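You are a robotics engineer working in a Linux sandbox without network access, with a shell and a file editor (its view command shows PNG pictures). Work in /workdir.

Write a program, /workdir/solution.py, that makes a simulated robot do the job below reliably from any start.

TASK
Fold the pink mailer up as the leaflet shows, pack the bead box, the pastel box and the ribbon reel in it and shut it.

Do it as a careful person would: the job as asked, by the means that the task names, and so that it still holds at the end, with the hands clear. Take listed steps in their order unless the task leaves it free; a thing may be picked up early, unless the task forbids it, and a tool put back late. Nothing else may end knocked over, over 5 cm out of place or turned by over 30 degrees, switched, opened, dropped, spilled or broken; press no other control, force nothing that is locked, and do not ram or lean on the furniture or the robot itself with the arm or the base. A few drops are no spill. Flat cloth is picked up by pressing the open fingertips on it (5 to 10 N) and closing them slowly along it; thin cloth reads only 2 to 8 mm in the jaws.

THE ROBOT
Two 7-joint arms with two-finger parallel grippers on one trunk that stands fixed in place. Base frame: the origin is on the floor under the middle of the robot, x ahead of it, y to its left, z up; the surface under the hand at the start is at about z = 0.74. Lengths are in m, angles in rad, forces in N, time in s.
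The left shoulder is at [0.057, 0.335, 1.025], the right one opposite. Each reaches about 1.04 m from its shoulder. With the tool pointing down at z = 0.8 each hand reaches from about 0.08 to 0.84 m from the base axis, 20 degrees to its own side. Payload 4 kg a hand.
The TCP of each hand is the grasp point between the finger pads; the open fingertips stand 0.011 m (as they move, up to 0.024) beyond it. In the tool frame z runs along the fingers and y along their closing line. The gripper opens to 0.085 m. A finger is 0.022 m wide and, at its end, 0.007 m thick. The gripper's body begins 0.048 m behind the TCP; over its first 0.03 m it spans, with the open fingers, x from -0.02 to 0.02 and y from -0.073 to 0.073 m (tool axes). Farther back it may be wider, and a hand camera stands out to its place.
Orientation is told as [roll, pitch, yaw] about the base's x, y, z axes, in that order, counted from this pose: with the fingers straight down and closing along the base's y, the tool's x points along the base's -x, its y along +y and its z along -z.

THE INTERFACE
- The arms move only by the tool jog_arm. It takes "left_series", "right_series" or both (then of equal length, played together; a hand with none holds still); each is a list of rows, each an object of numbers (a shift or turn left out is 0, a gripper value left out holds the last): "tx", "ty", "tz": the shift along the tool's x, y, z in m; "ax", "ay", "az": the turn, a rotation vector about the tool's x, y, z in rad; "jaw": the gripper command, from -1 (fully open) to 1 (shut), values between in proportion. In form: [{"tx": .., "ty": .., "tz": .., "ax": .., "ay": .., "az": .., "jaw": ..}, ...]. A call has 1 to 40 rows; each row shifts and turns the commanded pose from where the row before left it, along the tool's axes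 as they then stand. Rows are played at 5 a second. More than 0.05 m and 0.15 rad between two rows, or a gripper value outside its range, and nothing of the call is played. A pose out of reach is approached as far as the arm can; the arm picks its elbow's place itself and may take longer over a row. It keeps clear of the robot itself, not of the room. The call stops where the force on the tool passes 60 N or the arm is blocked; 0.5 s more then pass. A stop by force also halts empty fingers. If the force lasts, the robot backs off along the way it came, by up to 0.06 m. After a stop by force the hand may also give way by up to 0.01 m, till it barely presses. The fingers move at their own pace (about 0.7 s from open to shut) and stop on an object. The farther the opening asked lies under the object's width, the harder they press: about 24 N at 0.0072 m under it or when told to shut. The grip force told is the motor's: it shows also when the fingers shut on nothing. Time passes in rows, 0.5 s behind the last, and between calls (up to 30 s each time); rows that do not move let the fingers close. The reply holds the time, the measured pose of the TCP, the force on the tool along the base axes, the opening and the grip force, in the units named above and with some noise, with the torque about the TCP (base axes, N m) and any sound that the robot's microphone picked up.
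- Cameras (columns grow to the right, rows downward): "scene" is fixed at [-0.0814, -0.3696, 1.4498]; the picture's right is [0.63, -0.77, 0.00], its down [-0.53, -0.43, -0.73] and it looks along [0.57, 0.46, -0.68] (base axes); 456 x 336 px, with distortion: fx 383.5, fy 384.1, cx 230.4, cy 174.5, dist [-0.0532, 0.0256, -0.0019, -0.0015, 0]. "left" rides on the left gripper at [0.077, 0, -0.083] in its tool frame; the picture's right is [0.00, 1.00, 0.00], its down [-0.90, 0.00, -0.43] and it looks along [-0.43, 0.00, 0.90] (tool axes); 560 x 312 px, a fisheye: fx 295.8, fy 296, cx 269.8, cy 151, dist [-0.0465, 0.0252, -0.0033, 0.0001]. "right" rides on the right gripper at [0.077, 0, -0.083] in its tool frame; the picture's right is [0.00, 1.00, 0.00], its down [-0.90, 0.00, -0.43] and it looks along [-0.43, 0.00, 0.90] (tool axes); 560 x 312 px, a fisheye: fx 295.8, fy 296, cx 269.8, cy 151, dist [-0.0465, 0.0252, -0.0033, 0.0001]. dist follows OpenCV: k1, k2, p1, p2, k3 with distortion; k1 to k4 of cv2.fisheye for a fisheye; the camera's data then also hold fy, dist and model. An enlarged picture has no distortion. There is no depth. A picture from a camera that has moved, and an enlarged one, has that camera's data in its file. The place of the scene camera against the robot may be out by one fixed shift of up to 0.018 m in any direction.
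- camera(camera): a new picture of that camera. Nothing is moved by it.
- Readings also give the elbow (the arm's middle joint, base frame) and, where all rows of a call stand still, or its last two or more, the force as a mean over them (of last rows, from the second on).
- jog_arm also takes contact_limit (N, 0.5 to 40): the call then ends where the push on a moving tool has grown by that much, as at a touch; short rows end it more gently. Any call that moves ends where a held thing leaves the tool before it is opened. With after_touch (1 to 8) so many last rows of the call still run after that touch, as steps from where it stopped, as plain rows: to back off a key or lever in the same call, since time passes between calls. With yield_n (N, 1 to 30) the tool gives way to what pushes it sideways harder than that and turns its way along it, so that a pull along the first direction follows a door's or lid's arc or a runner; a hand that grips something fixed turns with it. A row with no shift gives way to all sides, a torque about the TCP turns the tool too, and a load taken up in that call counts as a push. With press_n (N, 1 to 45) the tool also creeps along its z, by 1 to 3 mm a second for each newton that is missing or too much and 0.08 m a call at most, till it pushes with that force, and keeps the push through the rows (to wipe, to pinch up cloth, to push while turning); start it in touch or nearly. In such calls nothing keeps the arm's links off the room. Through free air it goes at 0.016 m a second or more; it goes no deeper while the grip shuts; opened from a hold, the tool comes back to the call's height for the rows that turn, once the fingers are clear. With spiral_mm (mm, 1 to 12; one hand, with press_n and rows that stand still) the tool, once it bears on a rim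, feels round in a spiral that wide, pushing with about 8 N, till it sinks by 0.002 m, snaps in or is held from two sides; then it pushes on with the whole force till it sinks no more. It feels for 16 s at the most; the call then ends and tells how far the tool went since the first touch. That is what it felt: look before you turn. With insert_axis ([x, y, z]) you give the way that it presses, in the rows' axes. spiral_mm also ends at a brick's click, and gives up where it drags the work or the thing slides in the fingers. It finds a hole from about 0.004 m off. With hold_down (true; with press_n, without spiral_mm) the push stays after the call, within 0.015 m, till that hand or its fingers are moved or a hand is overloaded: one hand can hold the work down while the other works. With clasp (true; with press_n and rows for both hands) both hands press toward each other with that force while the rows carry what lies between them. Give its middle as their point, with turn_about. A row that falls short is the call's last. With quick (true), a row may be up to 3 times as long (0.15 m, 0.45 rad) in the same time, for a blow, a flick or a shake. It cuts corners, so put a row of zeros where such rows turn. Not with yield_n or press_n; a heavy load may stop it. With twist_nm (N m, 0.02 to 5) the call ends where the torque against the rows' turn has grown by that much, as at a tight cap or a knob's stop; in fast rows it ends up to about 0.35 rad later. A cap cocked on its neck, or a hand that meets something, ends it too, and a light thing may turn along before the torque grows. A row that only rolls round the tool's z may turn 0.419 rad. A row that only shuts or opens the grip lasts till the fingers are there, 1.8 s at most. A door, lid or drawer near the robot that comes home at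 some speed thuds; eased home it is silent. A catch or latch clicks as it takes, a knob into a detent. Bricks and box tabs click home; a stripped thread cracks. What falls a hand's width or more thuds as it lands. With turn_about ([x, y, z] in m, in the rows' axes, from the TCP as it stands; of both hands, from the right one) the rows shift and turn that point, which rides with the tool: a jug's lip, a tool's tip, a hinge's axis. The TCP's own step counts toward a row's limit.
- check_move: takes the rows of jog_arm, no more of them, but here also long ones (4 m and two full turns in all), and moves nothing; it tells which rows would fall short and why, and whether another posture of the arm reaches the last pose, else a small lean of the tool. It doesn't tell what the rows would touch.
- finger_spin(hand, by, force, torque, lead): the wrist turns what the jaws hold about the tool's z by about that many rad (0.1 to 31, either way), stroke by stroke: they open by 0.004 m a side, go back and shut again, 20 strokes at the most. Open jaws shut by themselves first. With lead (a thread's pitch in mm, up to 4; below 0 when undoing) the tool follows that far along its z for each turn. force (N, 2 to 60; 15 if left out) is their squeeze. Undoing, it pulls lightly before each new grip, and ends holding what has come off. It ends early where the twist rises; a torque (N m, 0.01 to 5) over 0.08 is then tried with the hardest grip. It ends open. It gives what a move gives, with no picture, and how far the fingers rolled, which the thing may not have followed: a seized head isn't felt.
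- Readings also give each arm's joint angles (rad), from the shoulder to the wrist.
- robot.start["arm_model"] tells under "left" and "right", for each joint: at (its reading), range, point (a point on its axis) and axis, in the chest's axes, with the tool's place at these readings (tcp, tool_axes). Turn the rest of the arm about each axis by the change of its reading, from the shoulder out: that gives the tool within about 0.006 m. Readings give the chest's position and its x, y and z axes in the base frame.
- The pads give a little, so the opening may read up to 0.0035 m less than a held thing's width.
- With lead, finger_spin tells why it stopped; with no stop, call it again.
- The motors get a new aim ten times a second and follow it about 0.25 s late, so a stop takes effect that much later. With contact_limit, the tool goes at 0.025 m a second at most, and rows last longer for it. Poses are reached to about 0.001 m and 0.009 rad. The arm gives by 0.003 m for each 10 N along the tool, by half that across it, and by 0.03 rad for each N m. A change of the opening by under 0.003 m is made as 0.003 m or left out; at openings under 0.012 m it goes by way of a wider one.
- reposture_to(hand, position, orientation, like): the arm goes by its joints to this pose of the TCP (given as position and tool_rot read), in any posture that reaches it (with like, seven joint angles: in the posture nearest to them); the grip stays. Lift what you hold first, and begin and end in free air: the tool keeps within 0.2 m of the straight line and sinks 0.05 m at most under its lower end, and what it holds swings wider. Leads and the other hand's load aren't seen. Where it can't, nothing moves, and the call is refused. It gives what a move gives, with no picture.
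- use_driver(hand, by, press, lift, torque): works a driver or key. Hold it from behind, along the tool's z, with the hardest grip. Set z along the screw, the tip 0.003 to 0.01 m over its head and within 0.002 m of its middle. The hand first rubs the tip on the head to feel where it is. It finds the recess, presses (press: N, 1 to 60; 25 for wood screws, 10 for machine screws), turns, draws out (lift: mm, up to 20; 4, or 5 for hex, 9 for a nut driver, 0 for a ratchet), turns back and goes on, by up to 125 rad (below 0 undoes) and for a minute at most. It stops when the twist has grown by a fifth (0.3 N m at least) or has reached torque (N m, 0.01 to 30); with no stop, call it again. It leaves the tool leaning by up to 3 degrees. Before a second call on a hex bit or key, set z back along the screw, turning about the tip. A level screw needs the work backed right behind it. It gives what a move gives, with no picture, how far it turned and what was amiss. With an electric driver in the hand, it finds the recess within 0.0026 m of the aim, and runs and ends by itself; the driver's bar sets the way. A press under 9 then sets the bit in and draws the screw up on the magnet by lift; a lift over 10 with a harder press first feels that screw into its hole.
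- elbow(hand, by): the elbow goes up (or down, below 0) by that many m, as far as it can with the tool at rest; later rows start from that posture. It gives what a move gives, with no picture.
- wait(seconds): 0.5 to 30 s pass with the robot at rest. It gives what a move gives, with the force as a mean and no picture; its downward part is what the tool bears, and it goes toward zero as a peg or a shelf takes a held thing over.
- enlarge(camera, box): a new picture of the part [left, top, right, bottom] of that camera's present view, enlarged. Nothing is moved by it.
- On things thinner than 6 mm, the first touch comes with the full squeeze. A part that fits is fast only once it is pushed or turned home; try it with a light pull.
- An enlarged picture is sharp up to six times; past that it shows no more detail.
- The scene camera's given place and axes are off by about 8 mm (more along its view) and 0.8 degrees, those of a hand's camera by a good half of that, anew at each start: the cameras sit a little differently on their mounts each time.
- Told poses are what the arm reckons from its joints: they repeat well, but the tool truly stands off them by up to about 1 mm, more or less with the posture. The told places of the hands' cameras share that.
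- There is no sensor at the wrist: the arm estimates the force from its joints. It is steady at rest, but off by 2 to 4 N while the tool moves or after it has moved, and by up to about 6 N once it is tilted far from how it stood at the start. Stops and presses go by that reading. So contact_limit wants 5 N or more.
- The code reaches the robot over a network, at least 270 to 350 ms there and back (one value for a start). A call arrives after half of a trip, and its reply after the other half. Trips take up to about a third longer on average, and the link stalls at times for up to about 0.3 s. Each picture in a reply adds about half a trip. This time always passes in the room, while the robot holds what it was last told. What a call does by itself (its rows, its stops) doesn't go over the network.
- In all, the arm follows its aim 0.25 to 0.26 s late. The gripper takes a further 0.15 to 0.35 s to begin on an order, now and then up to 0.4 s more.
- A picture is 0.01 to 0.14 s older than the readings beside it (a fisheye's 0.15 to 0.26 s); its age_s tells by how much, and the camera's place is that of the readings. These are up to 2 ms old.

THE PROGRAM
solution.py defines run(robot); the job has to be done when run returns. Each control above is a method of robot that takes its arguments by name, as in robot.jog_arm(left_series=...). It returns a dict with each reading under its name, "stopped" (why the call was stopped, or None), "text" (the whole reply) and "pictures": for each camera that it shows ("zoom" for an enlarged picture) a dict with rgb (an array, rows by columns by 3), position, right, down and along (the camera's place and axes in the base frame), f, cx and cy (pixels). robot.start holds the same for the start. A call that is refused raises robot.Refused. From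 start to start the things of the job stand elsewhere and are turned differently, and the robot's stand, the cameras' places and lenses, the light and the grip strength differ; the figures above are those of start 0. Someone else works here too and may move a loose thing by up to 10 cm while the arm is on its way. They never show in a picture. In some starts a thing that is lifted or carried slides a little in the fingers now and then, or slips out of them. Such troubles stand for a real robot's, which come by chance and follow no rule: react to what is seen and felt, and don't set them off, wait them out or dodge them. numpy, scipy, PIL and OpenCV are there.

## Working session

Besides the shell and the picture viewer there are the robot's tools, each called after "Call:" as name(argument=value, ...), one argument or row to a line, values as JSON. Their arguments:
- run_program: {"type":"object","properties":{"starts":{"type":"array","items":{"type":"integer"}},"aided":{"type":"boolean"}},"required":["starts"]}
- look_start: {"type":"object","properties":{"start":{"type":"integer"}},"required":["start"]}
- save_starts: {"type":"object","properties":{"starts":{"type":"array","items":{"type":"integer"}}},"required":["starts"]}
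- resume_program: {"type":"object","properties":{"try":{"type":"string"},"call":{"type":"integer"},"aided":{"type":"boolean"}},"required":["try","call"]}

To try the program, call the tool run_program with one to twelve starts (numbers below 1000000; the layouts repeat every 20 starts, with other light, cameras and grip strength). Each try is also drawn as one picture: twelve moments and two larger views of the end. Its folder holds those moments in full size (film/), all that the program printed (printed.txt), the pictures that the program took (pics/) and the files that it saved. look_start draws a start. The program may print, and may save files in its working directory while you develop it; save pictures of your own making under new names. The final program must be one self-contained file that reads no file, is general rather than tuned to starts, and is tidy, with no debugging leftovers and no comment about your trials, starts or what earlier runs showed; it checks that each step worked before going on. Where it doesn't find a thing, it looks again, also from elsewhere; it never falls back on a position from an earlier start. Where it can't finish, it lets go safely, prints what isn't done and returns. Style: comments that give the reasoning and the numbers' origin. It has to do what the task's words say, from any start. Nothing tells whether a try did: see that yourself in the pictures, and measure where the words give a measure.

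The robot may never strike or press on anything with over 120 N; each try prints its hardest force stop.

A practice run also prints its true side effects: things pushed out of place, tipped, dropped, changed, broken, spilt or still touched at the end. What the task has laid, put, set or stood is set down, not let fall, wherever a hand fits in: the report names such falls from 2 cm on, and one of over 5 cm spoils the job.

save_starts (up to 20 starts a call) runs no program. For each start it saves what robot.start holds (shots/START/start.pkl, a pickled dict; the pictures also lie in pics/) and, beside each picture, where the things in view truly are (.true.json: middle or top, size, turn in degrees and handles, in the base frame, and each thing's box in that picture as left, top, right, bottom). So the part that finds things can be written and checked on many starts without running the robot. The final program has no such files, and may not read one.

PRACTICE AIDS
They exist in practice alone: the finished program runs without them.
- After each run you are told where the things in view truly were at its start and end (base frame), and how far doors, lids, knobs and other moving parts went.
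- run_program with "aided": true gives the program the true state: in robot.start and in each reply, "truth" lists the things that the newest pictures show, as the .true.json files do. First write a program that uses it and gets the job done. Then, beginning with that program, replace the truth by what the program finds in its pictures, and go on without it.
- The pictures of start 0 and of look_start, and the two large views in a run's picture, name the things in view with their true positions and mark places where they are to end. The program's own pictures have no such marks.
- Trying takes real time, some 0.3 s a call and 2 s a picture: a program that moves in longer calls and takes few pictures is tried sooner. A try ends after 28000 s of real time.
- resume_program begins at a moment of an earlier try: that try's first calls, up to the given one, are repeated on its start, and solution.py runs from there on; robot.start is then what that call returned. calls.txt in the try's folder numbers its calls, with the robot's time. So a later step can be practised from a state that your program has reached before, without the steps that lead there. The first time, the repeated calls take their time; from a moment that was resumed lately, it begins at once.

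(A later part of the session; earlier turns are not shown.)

```bash
cd /workdir; ls; wc -l src/*.py dev/wrap.py
```

```text
__pycache__
dev
log.txt
pics
runs
shots
solution.py
src
start0
  353 src/a_base.py
  372 src/b_see.py
  413 src/c_fold.py
  329 src/d_job.py
   55 dev/wrap.py
 1522 total
```

```bash
cd /workdir; cat src/a_base.py
```

```text
import copy
import re

import numpy as np
import cv2
from scipy import ndimage, optimize
from scipy.spatial import cKDTree
from scipy.spatial.transform import Rotation

# All lengths in this file are mm and all angles degrees; metres and radians appear only in Arms.
HANDS = ("left", "right")
SIDE = {"left": 1, "right": -1}
OTHER = {"left": "right", "right": "left"}
FINGERS_DOWN = np.diag([-1.0, 1.0, -1.0])
SHOULDER = np.array([57.0, 335.0, 1025.0])


class Trouble(Exception):
    """A step has failed and could not be put right."""


class Slipped(Trouble):
    """What a hand held is no longer between its fingers."""


def vec(*parts):
    return np.array(parts, float)


def sin(a):
    return np.sin(np.radians(a))


def cos(a):
    return np.cos(np.radians(a))


def wrap(a):
    return (a + 180) % 360 - 180


def turned(axis, angle):
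    return Rotation.from_rotvec(np.asarray(axis, float) * angle, degrees=True).as_matrix()


def yawed(angle):
    return turned((0, 0, 1), angle)


# ---------------------------------------------------------------------------------------------
# Hand poses
#
# A pose is [x, y, z, yaw, lean_x, lean_y, gap]: the point midway between the fingertips' ends,
# the turn about the fingers, how far the wrist is tipped toward +x and +y, and the opening.
# Yaw is not wrapped, so that going from pose to pose winds the wrist the way it can go.
# At yaw 0 the jaws close along y and the camera is on the robot's side.
# ---------------------------------------------------------------------------------------------

def pose(x, y, z, yaw=0, lean=(0, 0), gap=0):
    return vec(x, y, z, yaw, lean[0], lean[1], gap)


def axes(p):
    return turned((-p[5], p[4], 0), 1) @ yawed(p[3]) @ FINGERS_DOWN


def attitude(tool_axes, near_yaw):
    """Yaw and lean of given tool axes."""
    up = -tool_axes[:, 2]
    lean = up[:2] / max(np.hypot(*up[:2]), 1e-9) * np.degrees(np.arctan2(np.hypot(*up[:2]), up[2]))
    flat = turned((-lean[1], lean[0], 0), -1) @ tool_axes @ FINGERS_DOWN
    return vec(near_yaw + wrap(np.degrees(np.arctan2(flat[1, 0], flat[0, 0])) - near_yaw), *lean)


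def tip_length(gap):
    """The fingers swing on 57 mm links: their ends lie 23.6 mm beyond the TCP when shut, 11 open."""
    return np.sqrt(57.15 ** 2 - (max(gap, 0) / 2 - 6.3) ** 2) - 33.2


def shifted(p, x=0, y=0, z=0, gap=None):
    q = p + vec(x, y, z, 0, 0, 0, 0)
    if gap is not None:
        q[6] = gap
    return q


def withdrawn(p, by, gap=None):
    """The pose drawn back along the fingers."""
    return shifted(p, *(-by * axes(p)[:, 2]), gap=gap)


def swung(p, about, axis, angle):
    """The pose turned about a line."""
    turn = turned(axis, angle)
    return vec(*(about + turn @ (p[:3] - about)), *attitude(turn @ axes(p), p[3]), p[6])


def mirrored(p, side):
    """Steps are written for the left side (side 1) and mirrored for the right (-1)."""
    return p * vec(1, side, 1, side, 1, side, 1)


def with_point(local, at, yaw=0, lean=(0, 0), gap=0):
    """The pose that puts a point of the fingers (tool axes, from between their ends) at a place."""
    p = pose(*at, yaw, lean, gap)
    return shifted(p, *(-axes(p) @ np.asarray(local, float)))


# The shut fingers' end is 22 x 14 mm; 5.5 mm behind it their backs make it 25 mm thick.
TIP_CORNERS = np.array([(x, s * y, z) for x in (-11, 11) for s in (-1, 1) for y, z in ((7, 0), (12.5, -5.5))])


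def touching(point, normal, yaw=0, lean=(0, 0)):
    """The pose in which the shut fingertips just touch a face (normal pointing out) over a point."""
    p = pose(*point, yaw, lean)
    return shifted(p, *(normal * np.max(-TIP_CORNERS @ axes(p).T @ normal)))


def hand_balls(p):
    """Middles and radii of balls that together cover fingers, links, body, camera and wrist."""
    jaw = p[6] / 2 + 6
    balls = np.array([(x, s * y, -back, radius) for s in (-1, 1) for x, y, back, radius in (
        (0, jaw, 8, 12), (0, jaw, 28, 12), (0, jaw + 12, 55, 20), (0, 52, 82, 22), (0, 0, 125, 42),
        (75, 0, 120, 26), (-38, 0, 125, 24), (45, 25, 175, 36), (0, 0, 230, 47))])
    return balls[:, :3] @ axes(p).T + p[:3], balls[:, 3]


def wrist_span(p, side):
    """The wrist lies 333 mm up the hand. It can be 245 to 735 mm from its shoulder."""
    return np.linalg.norm(withdrawn(p, 333)[:3] - SHOULDER * (1, side, 1))


def ramp(t, knots, values):
    """Piecewise linear blend of values (numbers or tuples) given at the knots."""
    values = np.asarray(values, float)
    if values.ndim == 1:
        return float(np.interp(t, knots, values))
    return np.array([np.interp(t, knots, column) for column in values.T])


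class Arms:
    """Plays poses (base frame) on the robot and keeps its latest readings."""

    def __init__(self, robot):
        self.robot = robot
        self.at = {h: pose(0, 0, 0) for h in HANDS}
        self.force = {}
        self.holding = {}
        self.heard = ""
        self.read(robot.start)
        self.aim = {h: self.at[h].copy() for h in HANDS}

    def read(self, reply):
        self.reply = reply
        self.heard += reply.get("heard", "")
        for h in HANDS:
            if h + "_position" in reply:
                tool = Rotation.from_euler("xyz", reply[h + "_tool_rot"]).as_matrix() @ FINGERS_DOWN
                gap = 1000 * reply[h + "_finger_gap"]
                tips = 1000 * np.array(reply[h + "_position"]) + tool[:, 2] * tip_length(gap)
                near = self.aim[h][3] if hasattr(self, "aim") else 0
                self.at[h] = vec(*tips, *attitude(tool, near), gap)
                self.force[h] = np.array(reply[h + "_force"])
        return reply

    @staticmethod
    def tcp(p):
        tool = axes(p)
        return p[:3] - tool[:, 2] * tip_length(p[6]), tool

    def row(self, a, b):
        (p, tool), (q, then) = self.tcp(a), self.tcp(b)
        values = [*(tool.T @ (q - p) / 1000), *Rotation.from_matrix(tool.T @ then).as_rotvec(),
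                  np.clip(1 - b[6] / 42.5, -1, 1)]
        return {k: float(v) for k, v in zip(("tx", "ty", "tz", "ax", "ay", "az", "jaw"), values)}

    def pieces(self, a, b, step, turn):
        """Rows needed from a to b. A pure roll may go faster (0.419 rad a row)."""
        d = b - a
        if np.abs(d[[0, 1, 2, 4, 5, 6]]).max() < 1e-6:
            return max(1, int(np.ceil(abs(d[3]) / (2.7 * turn))))
        for n in range(1, 400):
            rows = [self.row(a + d * t, a + d * (t + 1 / n)) for t in (0, 0.5 - 0.5 / n, 1 - 1 / n)]
            if abs(d[3]) / n < 20 and all(np.linalg.norm([r["tx"], r["ty"], r["tz"]]) * 1000 <= step and
                   np.degrees(np.linalg.norm([r["ax"], r["ay"], r["az"]])) <= turn for r in rows):
                return n
        return n

    def play(self, ways, step=40, turn=7.5, **options):
        """Moves hands through lists of poses, in step with each other. Returns why it stopped, if so."""
        length = max(len(w) for w in ways.values())
        ways = {h: [self.aim[h]] + list(w) + [w[-1]] * (length - len(w)) for h, w in ways.items()}
        paths = {h: [w[0]] for h, w in ways.items()}
        for i in range(length):
            n = max(self.pieces(w[i], w[i + 1], step, turn) for w in ways.values())
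            for h, w in ways.items():
                paths[h] += [w[i] + (w[i + 1] - w[i]) * (k + 1) / n for k in range(n)]
        paths = {h: p[1:] for h, p in paths.items()}
        while any(paths.values()):
            rows = {h + "_series": [self.row(a, b) for a, b in zip([self.aim[h]] + p, p[:40])] for h, p in paths.items()}
            reply = self.robot.jog_arm(**rows, **options)
            stopped, done = reply["stopped"], 40
            # Card that slides along a closing finger passes for a lost grip: the move just goes on.
            if stopped and "left the tool" in stopped:
                stopped, done = None, int(re.search(r"row (\d+)", stopped).group(1))
            for h, path in paths.items():
                self.aim[h] = path[:done][-1].copy()
            self.read(reply)
            for h in paths:
                if reply["stopped"] or "press_n" in options:
                    self.settle(h, 1)
                paths[h] = paths[h][done:]
            self.check_grips()
            if stopped:
                return stopped
        return None

    def check_grips(self):
        for hand, least in list(self.holding.items()):
            if self.at[hand][6] < least:
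                del self.holding[hand]
                raise Slipped("the %s hand has lost its hold" % hand)

    def settle(self, hand, share):
        """Takes the reached pose for the commanded one, which the robot resets at stops and limits."""
        self.aim[hand][:6] += share * (self.at[hand] - self.aim[hand])[:6]

    def travel(self, ways, step=40):
        """A move that ends in free air, where the reached pose shows the true command."""
        for attempt in range(3):
            stopped = self.play(ways, step)
            off = {h: np.linalg.norm(self.at[h][:3] - w[-1][:3]) for h, w in ways.items()}
            for h in ways:
                self.settle(h, 1 if off[h] > 2 else 0.4)
            if stopped:
                raise Trouble("a move was stopped: " + stopped)
            ways = {h: w[-1:] for h, w in ways.items() if off[h] > 2.5}
            if not ways:
                return
        raise Trouble("a pose is out of reach")

    def straighten(self, hand, p):
        """Goes to a pose in the usual elbow-up posture, with the wrist wound as the yaw says."""
        position, tool = self.tcp(shifted(p, gap=self.at[hand][6]))
        like = [-0.5, 0.5, -0.85, 1.5, 0.35, 1.25, float(2.7 - np.radians(SIDE[hand] * p[3]))]
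        reply = self.robot.reposture_to(
            hand=hand, position=[float(c) / 1000 for c in position], like=like,
            orientation=[float(c) for c in Rotation.from_matrix(tool @ FINGERS_DOWN).as_euler("xyz")])
        self.aim[hand][:6] = p[:6]
        self.read(reply)
        self.settle(hand, 0.4)

    def feel(self, hand, target, limit=6):
        """Moves toward a pose until something is touched; tells whether that happened."""
        return bool(self.play({hand: [target]}, step=4, contact_limit=limit))

    def press(self, hand, newtons, drift=(0, 0)):
        """Presses straight down and keeps doing so while the other hand works."""
        p = self.aim[hand]
        down = [float(c) for c in axes(p).T @ vec(0, 0, -1)]
        self.play({hand: [shifted(p, drift[0] * k / 3, drift[1] * k / 3) for k in (1, 2, 3)]},
                  press_n=newtons, hold_down=True, insert_axis=down)

    def wait(self, seconds):
        self.read(self.robot.wait(seconds=seconds))

    def picture(self, camera):
        return self.read(self.robot.camera(camera=camera))["pictures"][camera]


# ---------------------------------------------------------------------------------------------
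# The mailer
#
# Its frame lies on the table under the middle of the floor panel, x toward the lid, y to the
# left. The outline was measured on overhead pictures of the flat blank. The card is 3 mm thick
# and hinges in its middle plane.
# ---------------------------------------------------------------------------------------------

CARD = 3.0
WALL_X, LID_X, TUCK_X, END_X = 58.8, 122.0, 236.1, 291.0
EAR_Y, WING_Y, OUTER_Y, TOP_Y, INNER_Y, FLAP_Y = 90.0, 82.0, 93.3, 156.3, 163.1, 222.5
RIM = 66.0


def panel_table():
    """name: (parent, a point of the hinge, its axis, outline in the flat blank)"""
    def both(half):
        return half + [(x, -y) for x, y in half[::-1]]

    def across(half, side):
        return [(x, y * side) for x, y in half + [(-x, y) for x, y in half[::-1]]]

    notch = [(-LID_X + 10 * cos(a), 10 * sin(a)) for a in (90, 60, 30, 0)]
    corner = [(END_X - 22 + 22 * cos(a), 55 + 22 * sin(a)) for a in (90, 67.5, 45, 22.5, 0)]
    ear = [(120.5, 90), (118.5, 119), (104, 144), (66, 144), (62, 140), (61.5, 90)]
    wing = [(124, 82), (131, 103), (148, 121), (172, 135), (209, 135), (228, 82)]
    inner = [(56, INNER_Y), (53, FLAP_Y), (42, FLAP_Y), (41, 226), (21, 226), (20, FLAP_Y)]
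    table = {
        "floor": (None, (0, 0), (0, 1, 0), both([(-WALL_X, OUTER_Y), (WALL_X, OUTER_Y)])),
        "front": ("floor", (-WALL_X, 0), (0, 1, 0), both([(-WALL_X, EAR_Y), (-LID_X, EAR_Y)] + notch)),
        "back": ("floor", (WALL_X, 0), (0, -1, 0), both([(WALL_X, EAR_Y), (LID_X, EAR_Y)])),
        "lid": ("back", (LID_X, 0), (0, -1, 0), both([(LID_X, WING_Y), (TUCK_X, WING_Y)])),
        "tuck": ("lid", (TUCK_X, 0), (0, -1, 0), both([(TUCK_X, 77)] + corner)),
    }
    for name, s in SIDE.items():
        axis = (s, 0, 0)
        table[name + " front ear"] = ("front", (0, s * EAR_Y), axis, [(-x, s * y) for x, y in ear])
        table[name + " back ear"] = ("back", (0, s * EAR_Y), axis, [(x, s * y) for x, y in ear])
        table[name + " wing"] = ("lid", (0, s * WING_Y), axis, [(x, s * y) for x, y in wing])
        table[name + " outer"] = ("floor", (0, s * OUTER_Y), axis, across([(60, OUTER_Y), (60, TOP_Y)], s))
        table[name + " top"] = (name + " outer", (0, s * TOP_Y), axis, across([(58, TOP_Y), (58, INNER_Y)], s))
        table[name + " inner"] = (name + " top", (0, s * INNER_Y), axis, across(inner, s))
    return table


PANELS = panel_table()


def panel_places(folds):
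    """Turn and shift of each panel, from the flat blank to the mailer folded by these angles."""
    places = {}
    for name, (parent, point, axis, _) in PANELS.items():
        turn, shift = places[parent] if parent else (np.eye(3), np.zeros(3))
        hinge, fold = vec(*point, CARD / 2), turned(axis, folds.get(name, 0))
        places[name] = (turn @ fold, turn @ (hinge - fold @ hinge) + shift)
    return places


def outer_face(name, x, y, folds):
    """Where a point of the blank's underside is once folded, and the way that face then looks."""
    turn, shift = panel_places(folds)[name]
    return turn @ vec(x, y, 0) + shift, -turn[:, 2]


class Mailer:
    """Where the mailer is taken to stand and how far it is folded."""

    def __init__(self, x, y, yaw, table):
        self.x, self.y, self.yaw, self.table = x, y, yaw, table
        self.folds = {}

    def point(self, points):
        return np.asarray(points, float) @ yawed(self.yaw).T + (self.x, self.y, self.table)

    def base(self, p, side=1):
        """A pose in the mailer's frame as one in the base frame."""
        p = mirrored(p, side)
        return vec(*self.point(p[:3]), p[3] + self.yaw, *(yawed(self.yaw)[:2, :2] @ p[4:6]), p[6])

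    def local(self, p, side=1):
        back = yawed(-self.yaw)
        return mirrored(vec(*(back @ (p[:3] - (self.x, self.y, self.table))), p[3] - self.yaw,
                            *(back[:2, :2] @ p[4:6]), p[6]), side)
```

```bash
cd /workdir; cat src/b_see.py
```

```text
# ---------------------------------------------------------------------------------------------
# Seeing
#
# Things are found by fitting their known shape to the line where their colour gives way to the
# table's wood. A shape is a list of closed rings of points that together cover its body.
# ---------------------------------------------------------------------------------------------

# The border found between a bright colour and wood lies this many pixels outside the true edge.
BLEED = 0.9


def ring(corners, spacing=7):
    """A closed outline with points every few mm."""
    corners = np.asarray(corners, float)
    return np.vstack([np.linspace(a, b, int(np.linalg.norm(b - a) / spacing) + 1, endpoint=False)
                      for a, b in zip(corners, np.roll(corners, -1, axis=0))])


def at_height(points, z):
    return np.concatenate([points, np.full(points.shape[:-1] + (1,), float(z))], axis=-1)


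PANEL_RINGS = [(name, at_height(ring(panel[3]), z)) for name, panel in PANELS.items() for z in (0, CARD)]


def mailer_shape(box):
    places = panel_places(box.folds)
    turn, shift = yawed(box.yaw), vec(box.x, box.y, box.table)
    return [(points @ places[name][0].T + places[name][1]) @ turn.T + shift for name, points in PANEL_RINGS]


class Good:
    """A thing to pack: its colour and size, where it lies, and how it goes into the mailer."""

    def __init__(self, name, colour, length, width, berth, lean=0, tilt=0, round_=False):
        self.name, self.colour, self.length, self.width, self.round = name, colour, length, width, round_
        self.berth, self.lean, self.tilt = vec(*berth), lean, tilt
        self.height = 18
        self.radius = width / 2 if round_ else np.hypot(length, width) / 2
        self.place, self.yaw, self.packed = None, 0, False

    def shape(self, x, y, yaw, floor):
        """At yaw 0 the width lies along y, as a hand's closing line does."""
        if self.round:
            corners = [(cos(a), sin(a)) for a in range(0, 360, 10)]
        else:
            corners = [(1, 1), (-1, 1), (-1, -1), (1, -1)]
        outline = ring(np.array(corners) * (self.length / 2, self.width / 2), 4)
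        return [at_height(outline, z) @ yawed(yaw).T + (x, y, floor) for z in np.linspace(0, self.height, 4)]

    def grip(self, place, floor, yaw, lean, gap):
        """A pose with the pads on the good's sides, as low as leaning and tilting let the fingertips be."""
        ahead = vec(cos(yaw), sin(yaw))
        low = 2.5 + 11 * abs(sin(lean)) + 8 * abs(sin(self.tilt))
        return pose(*(place - 8 * np.tan(np.radians(lean)) * ahead), floor + low, yaw, lean * ahead, gap)

    def grips(self, floor, for_packing):
        """All ways to take it where it lies, or just those with which it can go into its berth."""
        step = 30 if self.round else 180 if for_packing else 90
        return [self.grip(self.place, floor, self.yaw + turn, lean, self.length if turn % 180 else self.width)
                for turn in range(-540, 541, step) for lean in ([self.lean] if for_packing else (0, -22, 22))]


def chroma(picture):
    """log(red/green), log(blue/green) and brightness; shade and exposure change the first two little."""
    rgb = cv2.GaussianBlur(np.asarray(picture["rgb"], np.float32), (0, 0), 0.7) + 6
    return np.log(rgb[..., 0] / rgb[..., 1]), np.log(rgb[..., 2] / rgb[..., 1]), rgb.mean(axis=2)


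class Camera:
    """What is learnt about a hand camera: its shift and turn on the mount, and its colour cast."""

    def __init__(self):
        self.mount = np.zeros(6)
        self.cast = 0.0

    def balance(self, pictures):
        """In white light the card's top shows 3 % more blue than green."""
        u, v, bright = np.concatenate([chroma(p) for p in pictures], axis=1)
        pink = (bright > 70) & (u > 0.12) & (np.abs(v) < 0.7 * u)
        if pink.sum() > 2000:
            self.cast = float(np.median(v[pink])) - 0.03


class View:
    """A picture of a hand camera, taken with shut fingers, and its colours.

    In the plane of the two log ratios wood lies toward -62 degrees and the card toward 0, its
    walls down to -20, since the table lights them.
    """

    def __init__(self, picture, camera):
        self.picture, self.mount = picture, camera.mount
        self.eye = 1000 * np.asarray(picture["position"], float)
        self.axes = np.array([picture["right"], picture["down"], picture["along"]], float)
        u, v, self.bright = chroma(picture)
        u, v = u + 0.25 * camera.cast, v - camera.cast
        hue, strength = np.degrees(np.arctan2(v, u)), np.hypot(u, v)
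        rows, columns = np.indices(hue.shape)
        aside, down = np.abs(columns - picture["cx"]) / picture["f"], (rows - picture["cy"]) / picture["f"]
        self.free = down < np.interp(aside, (0.13, 0.16, 0.3, 0.62), (0.07, 0.2, 0.27, 0.52))
        lit = self.free & (self.bright > 30)
        glare = self.bright > 220
        self.wood = lit & (hue < -36) & (hue > np.where(glare, -100, -82)) & (strength > np.where(glare, 0.08, 0.14))
        self.colour = {"pink": lit & (hue >= -36) & (hue < 75) & (u > np.where(glare, 0.01, 0.13)) & (v < 0.2) & (u < 0.75),
                       "red": lit & (np.abs(hue) < 30) & (u > 0.5),
                       "green": lit & (hue < -105) & (hue > -160) & (strength > 0.3),
                       "blue": lit & (hue > 95) & (hue < 160) & (strength > 0.2)}
        self.bodies, self.redness = {"pink": self.colour["pink"]}, u
        # For each colour a measure that passes through zero on the way from it to wood.
        pinkness = u * sin(36) + v * cos(36)
        self.border = {"pink": pinkness, "red": pinkness, "green": 0.01 - u, "blue": v - u + 0.12}

    def pixels(self, points):
        """The fisheye's projection, with the camera's place on its mount corrected."""
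        p = self.picture
        local = ((points - self.eye) @ self.axes.T - self.mount[:3]) @ turned(self.mount[3:], 1)
        off = np.hypot(local[..., 0], local[..., 1]) + 1e-9
        angle = np.minimum(np.arctan2(off, local[..., 2]), 1.3)
        radius = angle * (1 + sum(k * angle ** (2 * i + 2) for i, k in enumerate(p["dist"])))
        return local[..., :2] * (radius / off)[..., None] * (p["f"], p["fy"]) + (p["cx"], p["cy"])

    @staticmethod
    def sample(image, pixels, outside=0.0):
        return ndimage.map_coordinates(image.astype(np.float32), [pixels[..., 1], pixels[..., 0]], order=1, cval=outside)

    def silhouette(self, shape):
        mask = np.zeros(self.wood.shape, np.uint8)
        for points in shape:
            cv2.fillPoly(mask, [np.round(self.pixels(points) * 16).astype(np.int32)], 1, shift=4)
        return mask.astype(bool)

    def without(self, shape):
        """The same view, blind to what a shape covers."""
        view, shown = copy.copy(self), ~ndimage.binary_dilation(self.silhouette(shape), iterations=4)
        view.free, view.wood = self.free & shown, self.wood & shown
        view.colour, view.bodies = {name: mask & shown for name, mask in self.colour.items()}, {}
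        return view

    def body(self, colour):
        """The goods are convex; they have dark sides, and labels as pale as wood in a coloured frame."""
        if colour not in self.bodies:
            patches = ndimage.binary_closing(self.colour[colour], iterations=4).astype(np.uint8)
            for outline in cv2.findContours(patches, cv2.RETR_EXTERNAL, cv2.CHAIN_APPROX_SIMPLE)[0]:
                cv2.fillConvexPoly(patches, cv2.convexHull(outline), 1)
            other = self.free & ~self.wood & (~self.colour["pink"] | (colour == "red"))
            self.bodies[colour] = (patches > 0) | other
        return self.bodies[colour]

    def agreement(self, shape, colour):
        """The pixels under a shape that belong to a thing of this colour, less those of bare wood."""
        covered, body = self.silhouette(shape), self.body(colour)
        return int(body[covered].sum()) - int((self.wood & ~body)[covered].sum())

    def match(self, shape, body, border, reach):
        """Pairs the points on a shape's silhouette with the nearest border between body and wood."""
        covered = self.silhouette(shape)
        rings = [self.pixels(points) for points in shape]
        at = np.vstack(rings)
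        along = np.vstack([np.roll(r, -1, axis=0) - np.roll(r, 1, axis=0) for r in rings])
        out = along[:, ::-1] * (1, -1) / (np.linalg.norm(along, axis=1, keepdims=True) + 1e-9)
        out[self.sample(covered, at + 2 * out) > 0.5] *= -1

        def across(image, steps, outside=0.0):
            return self.sample(image, at[:, None] + out[:, None] * steps[..., None], outside)

        exposed = across(covered, vec(1.5, 3, 6), 1.0).max(axis=1) < 0.5
        steps = np.arange(-reach, reach + 0.1, 0.5)
        profile = across(border, steps)
        inner, outer = profile[:, :-1], profile[:, 1:]
        crossing = steps[:-1] + 0.5 * inner / np.maximum(inner - outer, 1e-9)
        true = (inner > 0) & (outer <= 0) & (across(body, steps[:-1] - 3) > 0.5) & (across(self.wood, steps[:-1] + 4) > 0.5)
        nearest = np.argmin(np.where(true, np.abs(crossing), np.inf), axis=1)
        found = np.flatnonzero(exposed & true.any(axis=1))
        return found, out[found], at[found] + out[found] * (crossing[found, nearest[found], None] - BLEED)


def fit_outline(views, colour, shape_of, guess, spread, reaches=(14, 7, 3)):
    """Adjusts a shape's parameters to the pictures. Returns them and how many points came to fit."""
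    values, spread = np.array(guess, float), np.asarray(spread, float)
    for reach in reaches:
        shape = shape_of(values)
        pairs = [v.match(shape, v.body(colour), v.border[colour], reach) for v in views]

        def misfit(values):
            points = np.vstack(shape_of(values))
            return np.concatenate([((v.pixels(points[found]) - border) * out).sum(axis=1)
                                   for v, (found, out, border) in zip(views, pairs)])

        def cost(values):
            # Stray pairs count less and less; neighbouring points do not err independently.
            off, scale = misfit(values), reach / 4
            return np.r_[np.sign(off) * scale * np.sqrt(np.log1p((off / scale) ** 2)) / 1.5, (values - guess) / spread]

        values = optimize.least_squares(cost, values, x_scale=spread, max_nfev=8).x
    return values, int((np.abs(misfit(values)) < 1.5).sum())


def track_mailer(views, box, doubts=()):
    """Fits the partly folded mailer. Returns it, and the share of its silhouette that is amiss.

    Doubts are other angles that some creases may have; one is believed if it fits clearly better.
    """
    names = [name for name in PANELS if name != "floor"]
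    bare = [v.wood & ~v.body("green") & ~v.body("blue") for v in views]

    def mailer_of(values):
        mailer = Mailer(*values[:3], box.table)
        mailer.folds = dict(zip(names, values[3:]))
        return mailer

    def fitted(place, doubt):
        folds = vec(*[{**box.folds, **doubt}.get(name, 0) for name in names])
        # A crease that is untouched or locked is known well; a free one has sprung back more or less.
        free = (folds != 0) & (folds != 90)
        values, _ = fit_outline(views, "pink", lambda v: mailer_shape(mailer_of(v)), np.r_[place, folds],
                                np.r_[15, 15, 5, np.where(free, 8, 1)])
        shape, amiss, area = mailer_shape(mailer_of(values)), 0, 1
        for view, wood in zip(views, bare):
            covered = view.silhouette(shape)
            depth = ndimage.distance_transform_edt(covered) - ndimage.distance_transform_edt(~covered)
            stray = view.colour["pink"] & ~view.colour["red"] & (depth < -2) & (depth > -40)
            amiss, area = amiss + (wood & (depth > 2)).sum() + stray.sum(), area + (covered & view.free).sum()
        values[3:] = np.where(free, values[3:], folds)
        return amiss / area + 0.002 * bool(doubt), mailer_of(values)

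    def best_at(place):
        return min((fitted(place, doubt) for doubt in ({}, *doubts)), key=lambda result: result[0])

    misfit, seen = best_at((box.x, box.y, box.yaw))
    if misfit > 0.04:
        # It may have been moved: try places and turns all around for where the card is on pink.
        unmoved = Mailer(0, 0, 0, box.table)
        unmoved.folds = box.folds
        points = np.vstack([(r[::5] + r.mean(axis=0) / 4) * 0.8 for r in mailer_shape(unmoved)[::2]])
        shifts = np.stack(np.meshgrid(*[np.arange(-130, 131, 10)] * 2, [0]), -1).reshape(-1, 1, 3) + (box.x, box.y, 0)
        best = (-np.inf,)
        for yaw in box.yaw + np.arange(-60, 61, 5):
            score = sum(v.sample(1.0 * v.colour["pink"] - v.wood, v.pixels(points @ yawed(yaw).T + shifts)) for v in views).mean(axis=1)
            best = max(best, (score.max(), *shifts[score.argmax(), 0, :2], yaw))
        misfit, seen = min((misfit, seen), best_at(best[1:]), key=lambda result: result[0])
    return seen, misfit


def lies_inside(good, view, box):
    """Whether a good shows on the mailer's floor; the least colourful one has some 700 square mm of its colour."""
    floor = np.stack(np.meshgrid(np.arange(-54, 55, 2), np.arange(-78, 79, 2), [CARD + good.height]), -1)
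    pixels = view.pixels(box.point(floor))
    coloured = view.sample(view.colour[good.colour], pixels) > 0.5
    if good.colour == "red":
        # Card in deep shade passes for red too, but it is not that much redder than the rest of the floor.
        redness = view.sample(view.redness, pixels)
        coloured &= redness > np.median(redness) + 0.3
    return 4 * coloured.sum() > 300


class TableMap:
    """The table top as several views show it, in squares of 4 mm."""

    CELL = 4.0

    def __init__(self, views, table):
        self.views, self.table = views, table
        self.points = np.stack(np.meshgrid(np.arange(80, 960, self.CELL), np.arange(-680, 680, self.CELL), indexing="ij"), -1)

    def share(self, image_of, z=0):
        """The mean of an image over the views that see each square, at a height above the table."""
        total = seen = 0
        for view in self.views:
            pixels = view.pixels(at_height(self.points, self.table + z))
            weight = view.sample(view.free, pixels)
            total, seen = total + weight * view.sample(image_of(view), pixels), seen + weight
        return total / np.maximum(seen, 0.5)

    def cells(self, points):
        return (np.asarray(points)[..., :2] - self.points[0, 0]) / self.CELL

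    def look_up(self, grid, points):
        return View.sample(grid, self.cells(points)[..., ::-1])

    def find_blank(self):
        """Place and turn of the flat blank where it covers most pink and least else."""
        evidence = self.share(lambda v: 2.0 * v.colour["pink"] - 1).astype(np.float32)
        best = (-np.inf,)
        for yaw in range(-180, 180, 4):
            stamp = np.zeros((151, 151), np.float32)
            for points in mailer_shape(Mailer(0, 0, yaw, 0))[::2]:
                cv2.fillPoly(stamp, [np.round(points[:, 1::-1] / self.CELL + 75).astype(np.int32)], 1)
            score = cv2.filter2D(evidence, -1, stamp / stamp.sum(), borderType=cv2.BORDER_CONSTANT)
            best = max(best, (score.max(), *self.points.reshape(-1, 2)[score.argmax()], yaw))
        return best

    def find_bench(self):
        """Finds the table's near and right edges and the leaflet's foot as steps in the map."""
        # The floor is wood too, but less than half as bright.
        wood = self.share(lambda v: v.wood & (v.bright > 0.45 * np.percentile(v.bright[v.wood], 80)) if v.wood.any() else v.wood)
        top = np.minimum(wood + self.share(lambda v: v.colour["pink"]), 1)
        xs, ys = self.points[:, 0, 0], self.points[0, :, 1]

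        def squared(grid, yaw):
            return self.look_up(grid, self.points @ yawed(yaw)[:2, :2].T)

        def rise(profile, at, allowed, cells):
            step = ndimage.correlate1d(profile, np.r_[-np.ones(cells), np.ones(cells)] / cells, axis=0, mode="nearest")
            step = np.where(allowed, step, -1)
            index = np.unravel_index(step.argmax(), step.shape)
            return step.max(), at[index[0]] - self.CELL / 2, index

        ahead = (ys > -300) & (ys < 400)
        _, near, yaw = max((*rise(squared(top, a)[:, ahead].mean(axis=1), xs, (xs > 110) & (xs < 460), 3)[:2], a)
                           for a in np.arange(-10, 10.1, 0.5))
        along = (xs > near + 100) & (xs < near + 450)
        right = rise(squared(top, yaw)[along].mean(axis=0), ys, ys < -150, 15)[1]
        # The leaflet is 420 mm wide. It leans away, so in the map nothing of it lies before its foot.
        strips = ndimage.uniform_filter1d(squared(wood, yaw), int(420 / self.CELL), axis=1)
        allowed = (xs > near + 380)[:, None] & (xs < near + 580)[:, None] & (np.abs(ys) < 300)
        _, foot, index = rise(-strips, xs, allowed, 5)
        return Bench(yaw, near, right, foot, ys[index[1]])

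    def find_colour(self, colour, allowed, z=15):
        """The middle of the strongest patch of a colour, 60 mm across, and the share of it there."""
        share = self.share(lambda v: v.colour[colour], z) * allowed
        patches = ndimage.uniform_filter(share, 15)
        peak = self.points.reshape(-1, 2)[patches.argmax()]
        weight = share * (np.linalg.norm(self.points - peak, axis=-1) < 55) + 1e-12
        return np.average(self.points.reshape(-1, 2), axis=0, weights=weight.ravel()), patches.max()


class Bench:
    """The free part of the table, in axes turned to its edges."""

    def __init__(self, yaw, near, right, foot, leaflet):
        self.yaw, self.near, self.right, self.foot, self.leaflet = yaw, near, right, foot, leaflet

    def squared(self, points):
        return np.moveaxis(np.asarray(points)[..., :2] @ yawed(self.yaw)[:2, :2], -1, 0)

    def inside(self, points):
        """How far points lie inside the table's edges. Its left part, past y = 520, is used by others."""
        x, y = self.squared(points)
        return np.minimum.reduce([x - self.near, y - self.right, 520 - y, self.foot + 130 - x])

    def from_leaflet(self, points, height=0):
        """The leaflet leans back by 36 degrees."""
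        x, y = self.squared(points)
        return np.maximum((self.foot - x) * cos(36) + height * sin(36), np.abs(y - self.leaflet) - 210)


def find_good(good, chart, allowed):
    """Updates where a good lies on the table; tells whether it was seen."""
    place, share = chart.find_colour(good.colour, allowed)
    if share < 0.02:
        return False
    around = ring(vec(*place, chart.table) + 45 * np.array([(1, 0, 0), (0, 1, 0), (-1, 0, 0), (0, -1, 0)]))
    view = max(chart.views, key=lambda v: v.sample(v.free, v.pixels(around)).mean() - np.linalg.norm(v.eye - around[0]) / 3000)

    def shape_of(values):
        return good.shape(*values, chart.table)

    # The label may be off the middle, so place and turn are first tried out over the whole patch.
    guess = vec(*place, 0)
    for step, turns in ((10, range(0, 180, 20)), (4, (-7, 0, 7))):
        guess = max((guess + (step * i, step * k, a) for i in (-1, 0, 1) for k in (-1, 0, 1) for a in ([0] if good.round else turns)),
                    key=lambda values: view.agreement(shape_of(values), good.colour))
    values, _ = fit_outline([view], good.colour, shape_of, guess, (6, 6, 10), (6, 3))
    good.fit = view.agreement(shape_of(values), good.colour) / max(view.silhouette(shape_of(values)).sum(), 50)
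    if good.fit < 0.55:
        return False
    good.place, good.yaw = values[:2], 0 if good.round else values[2]
    return True
```

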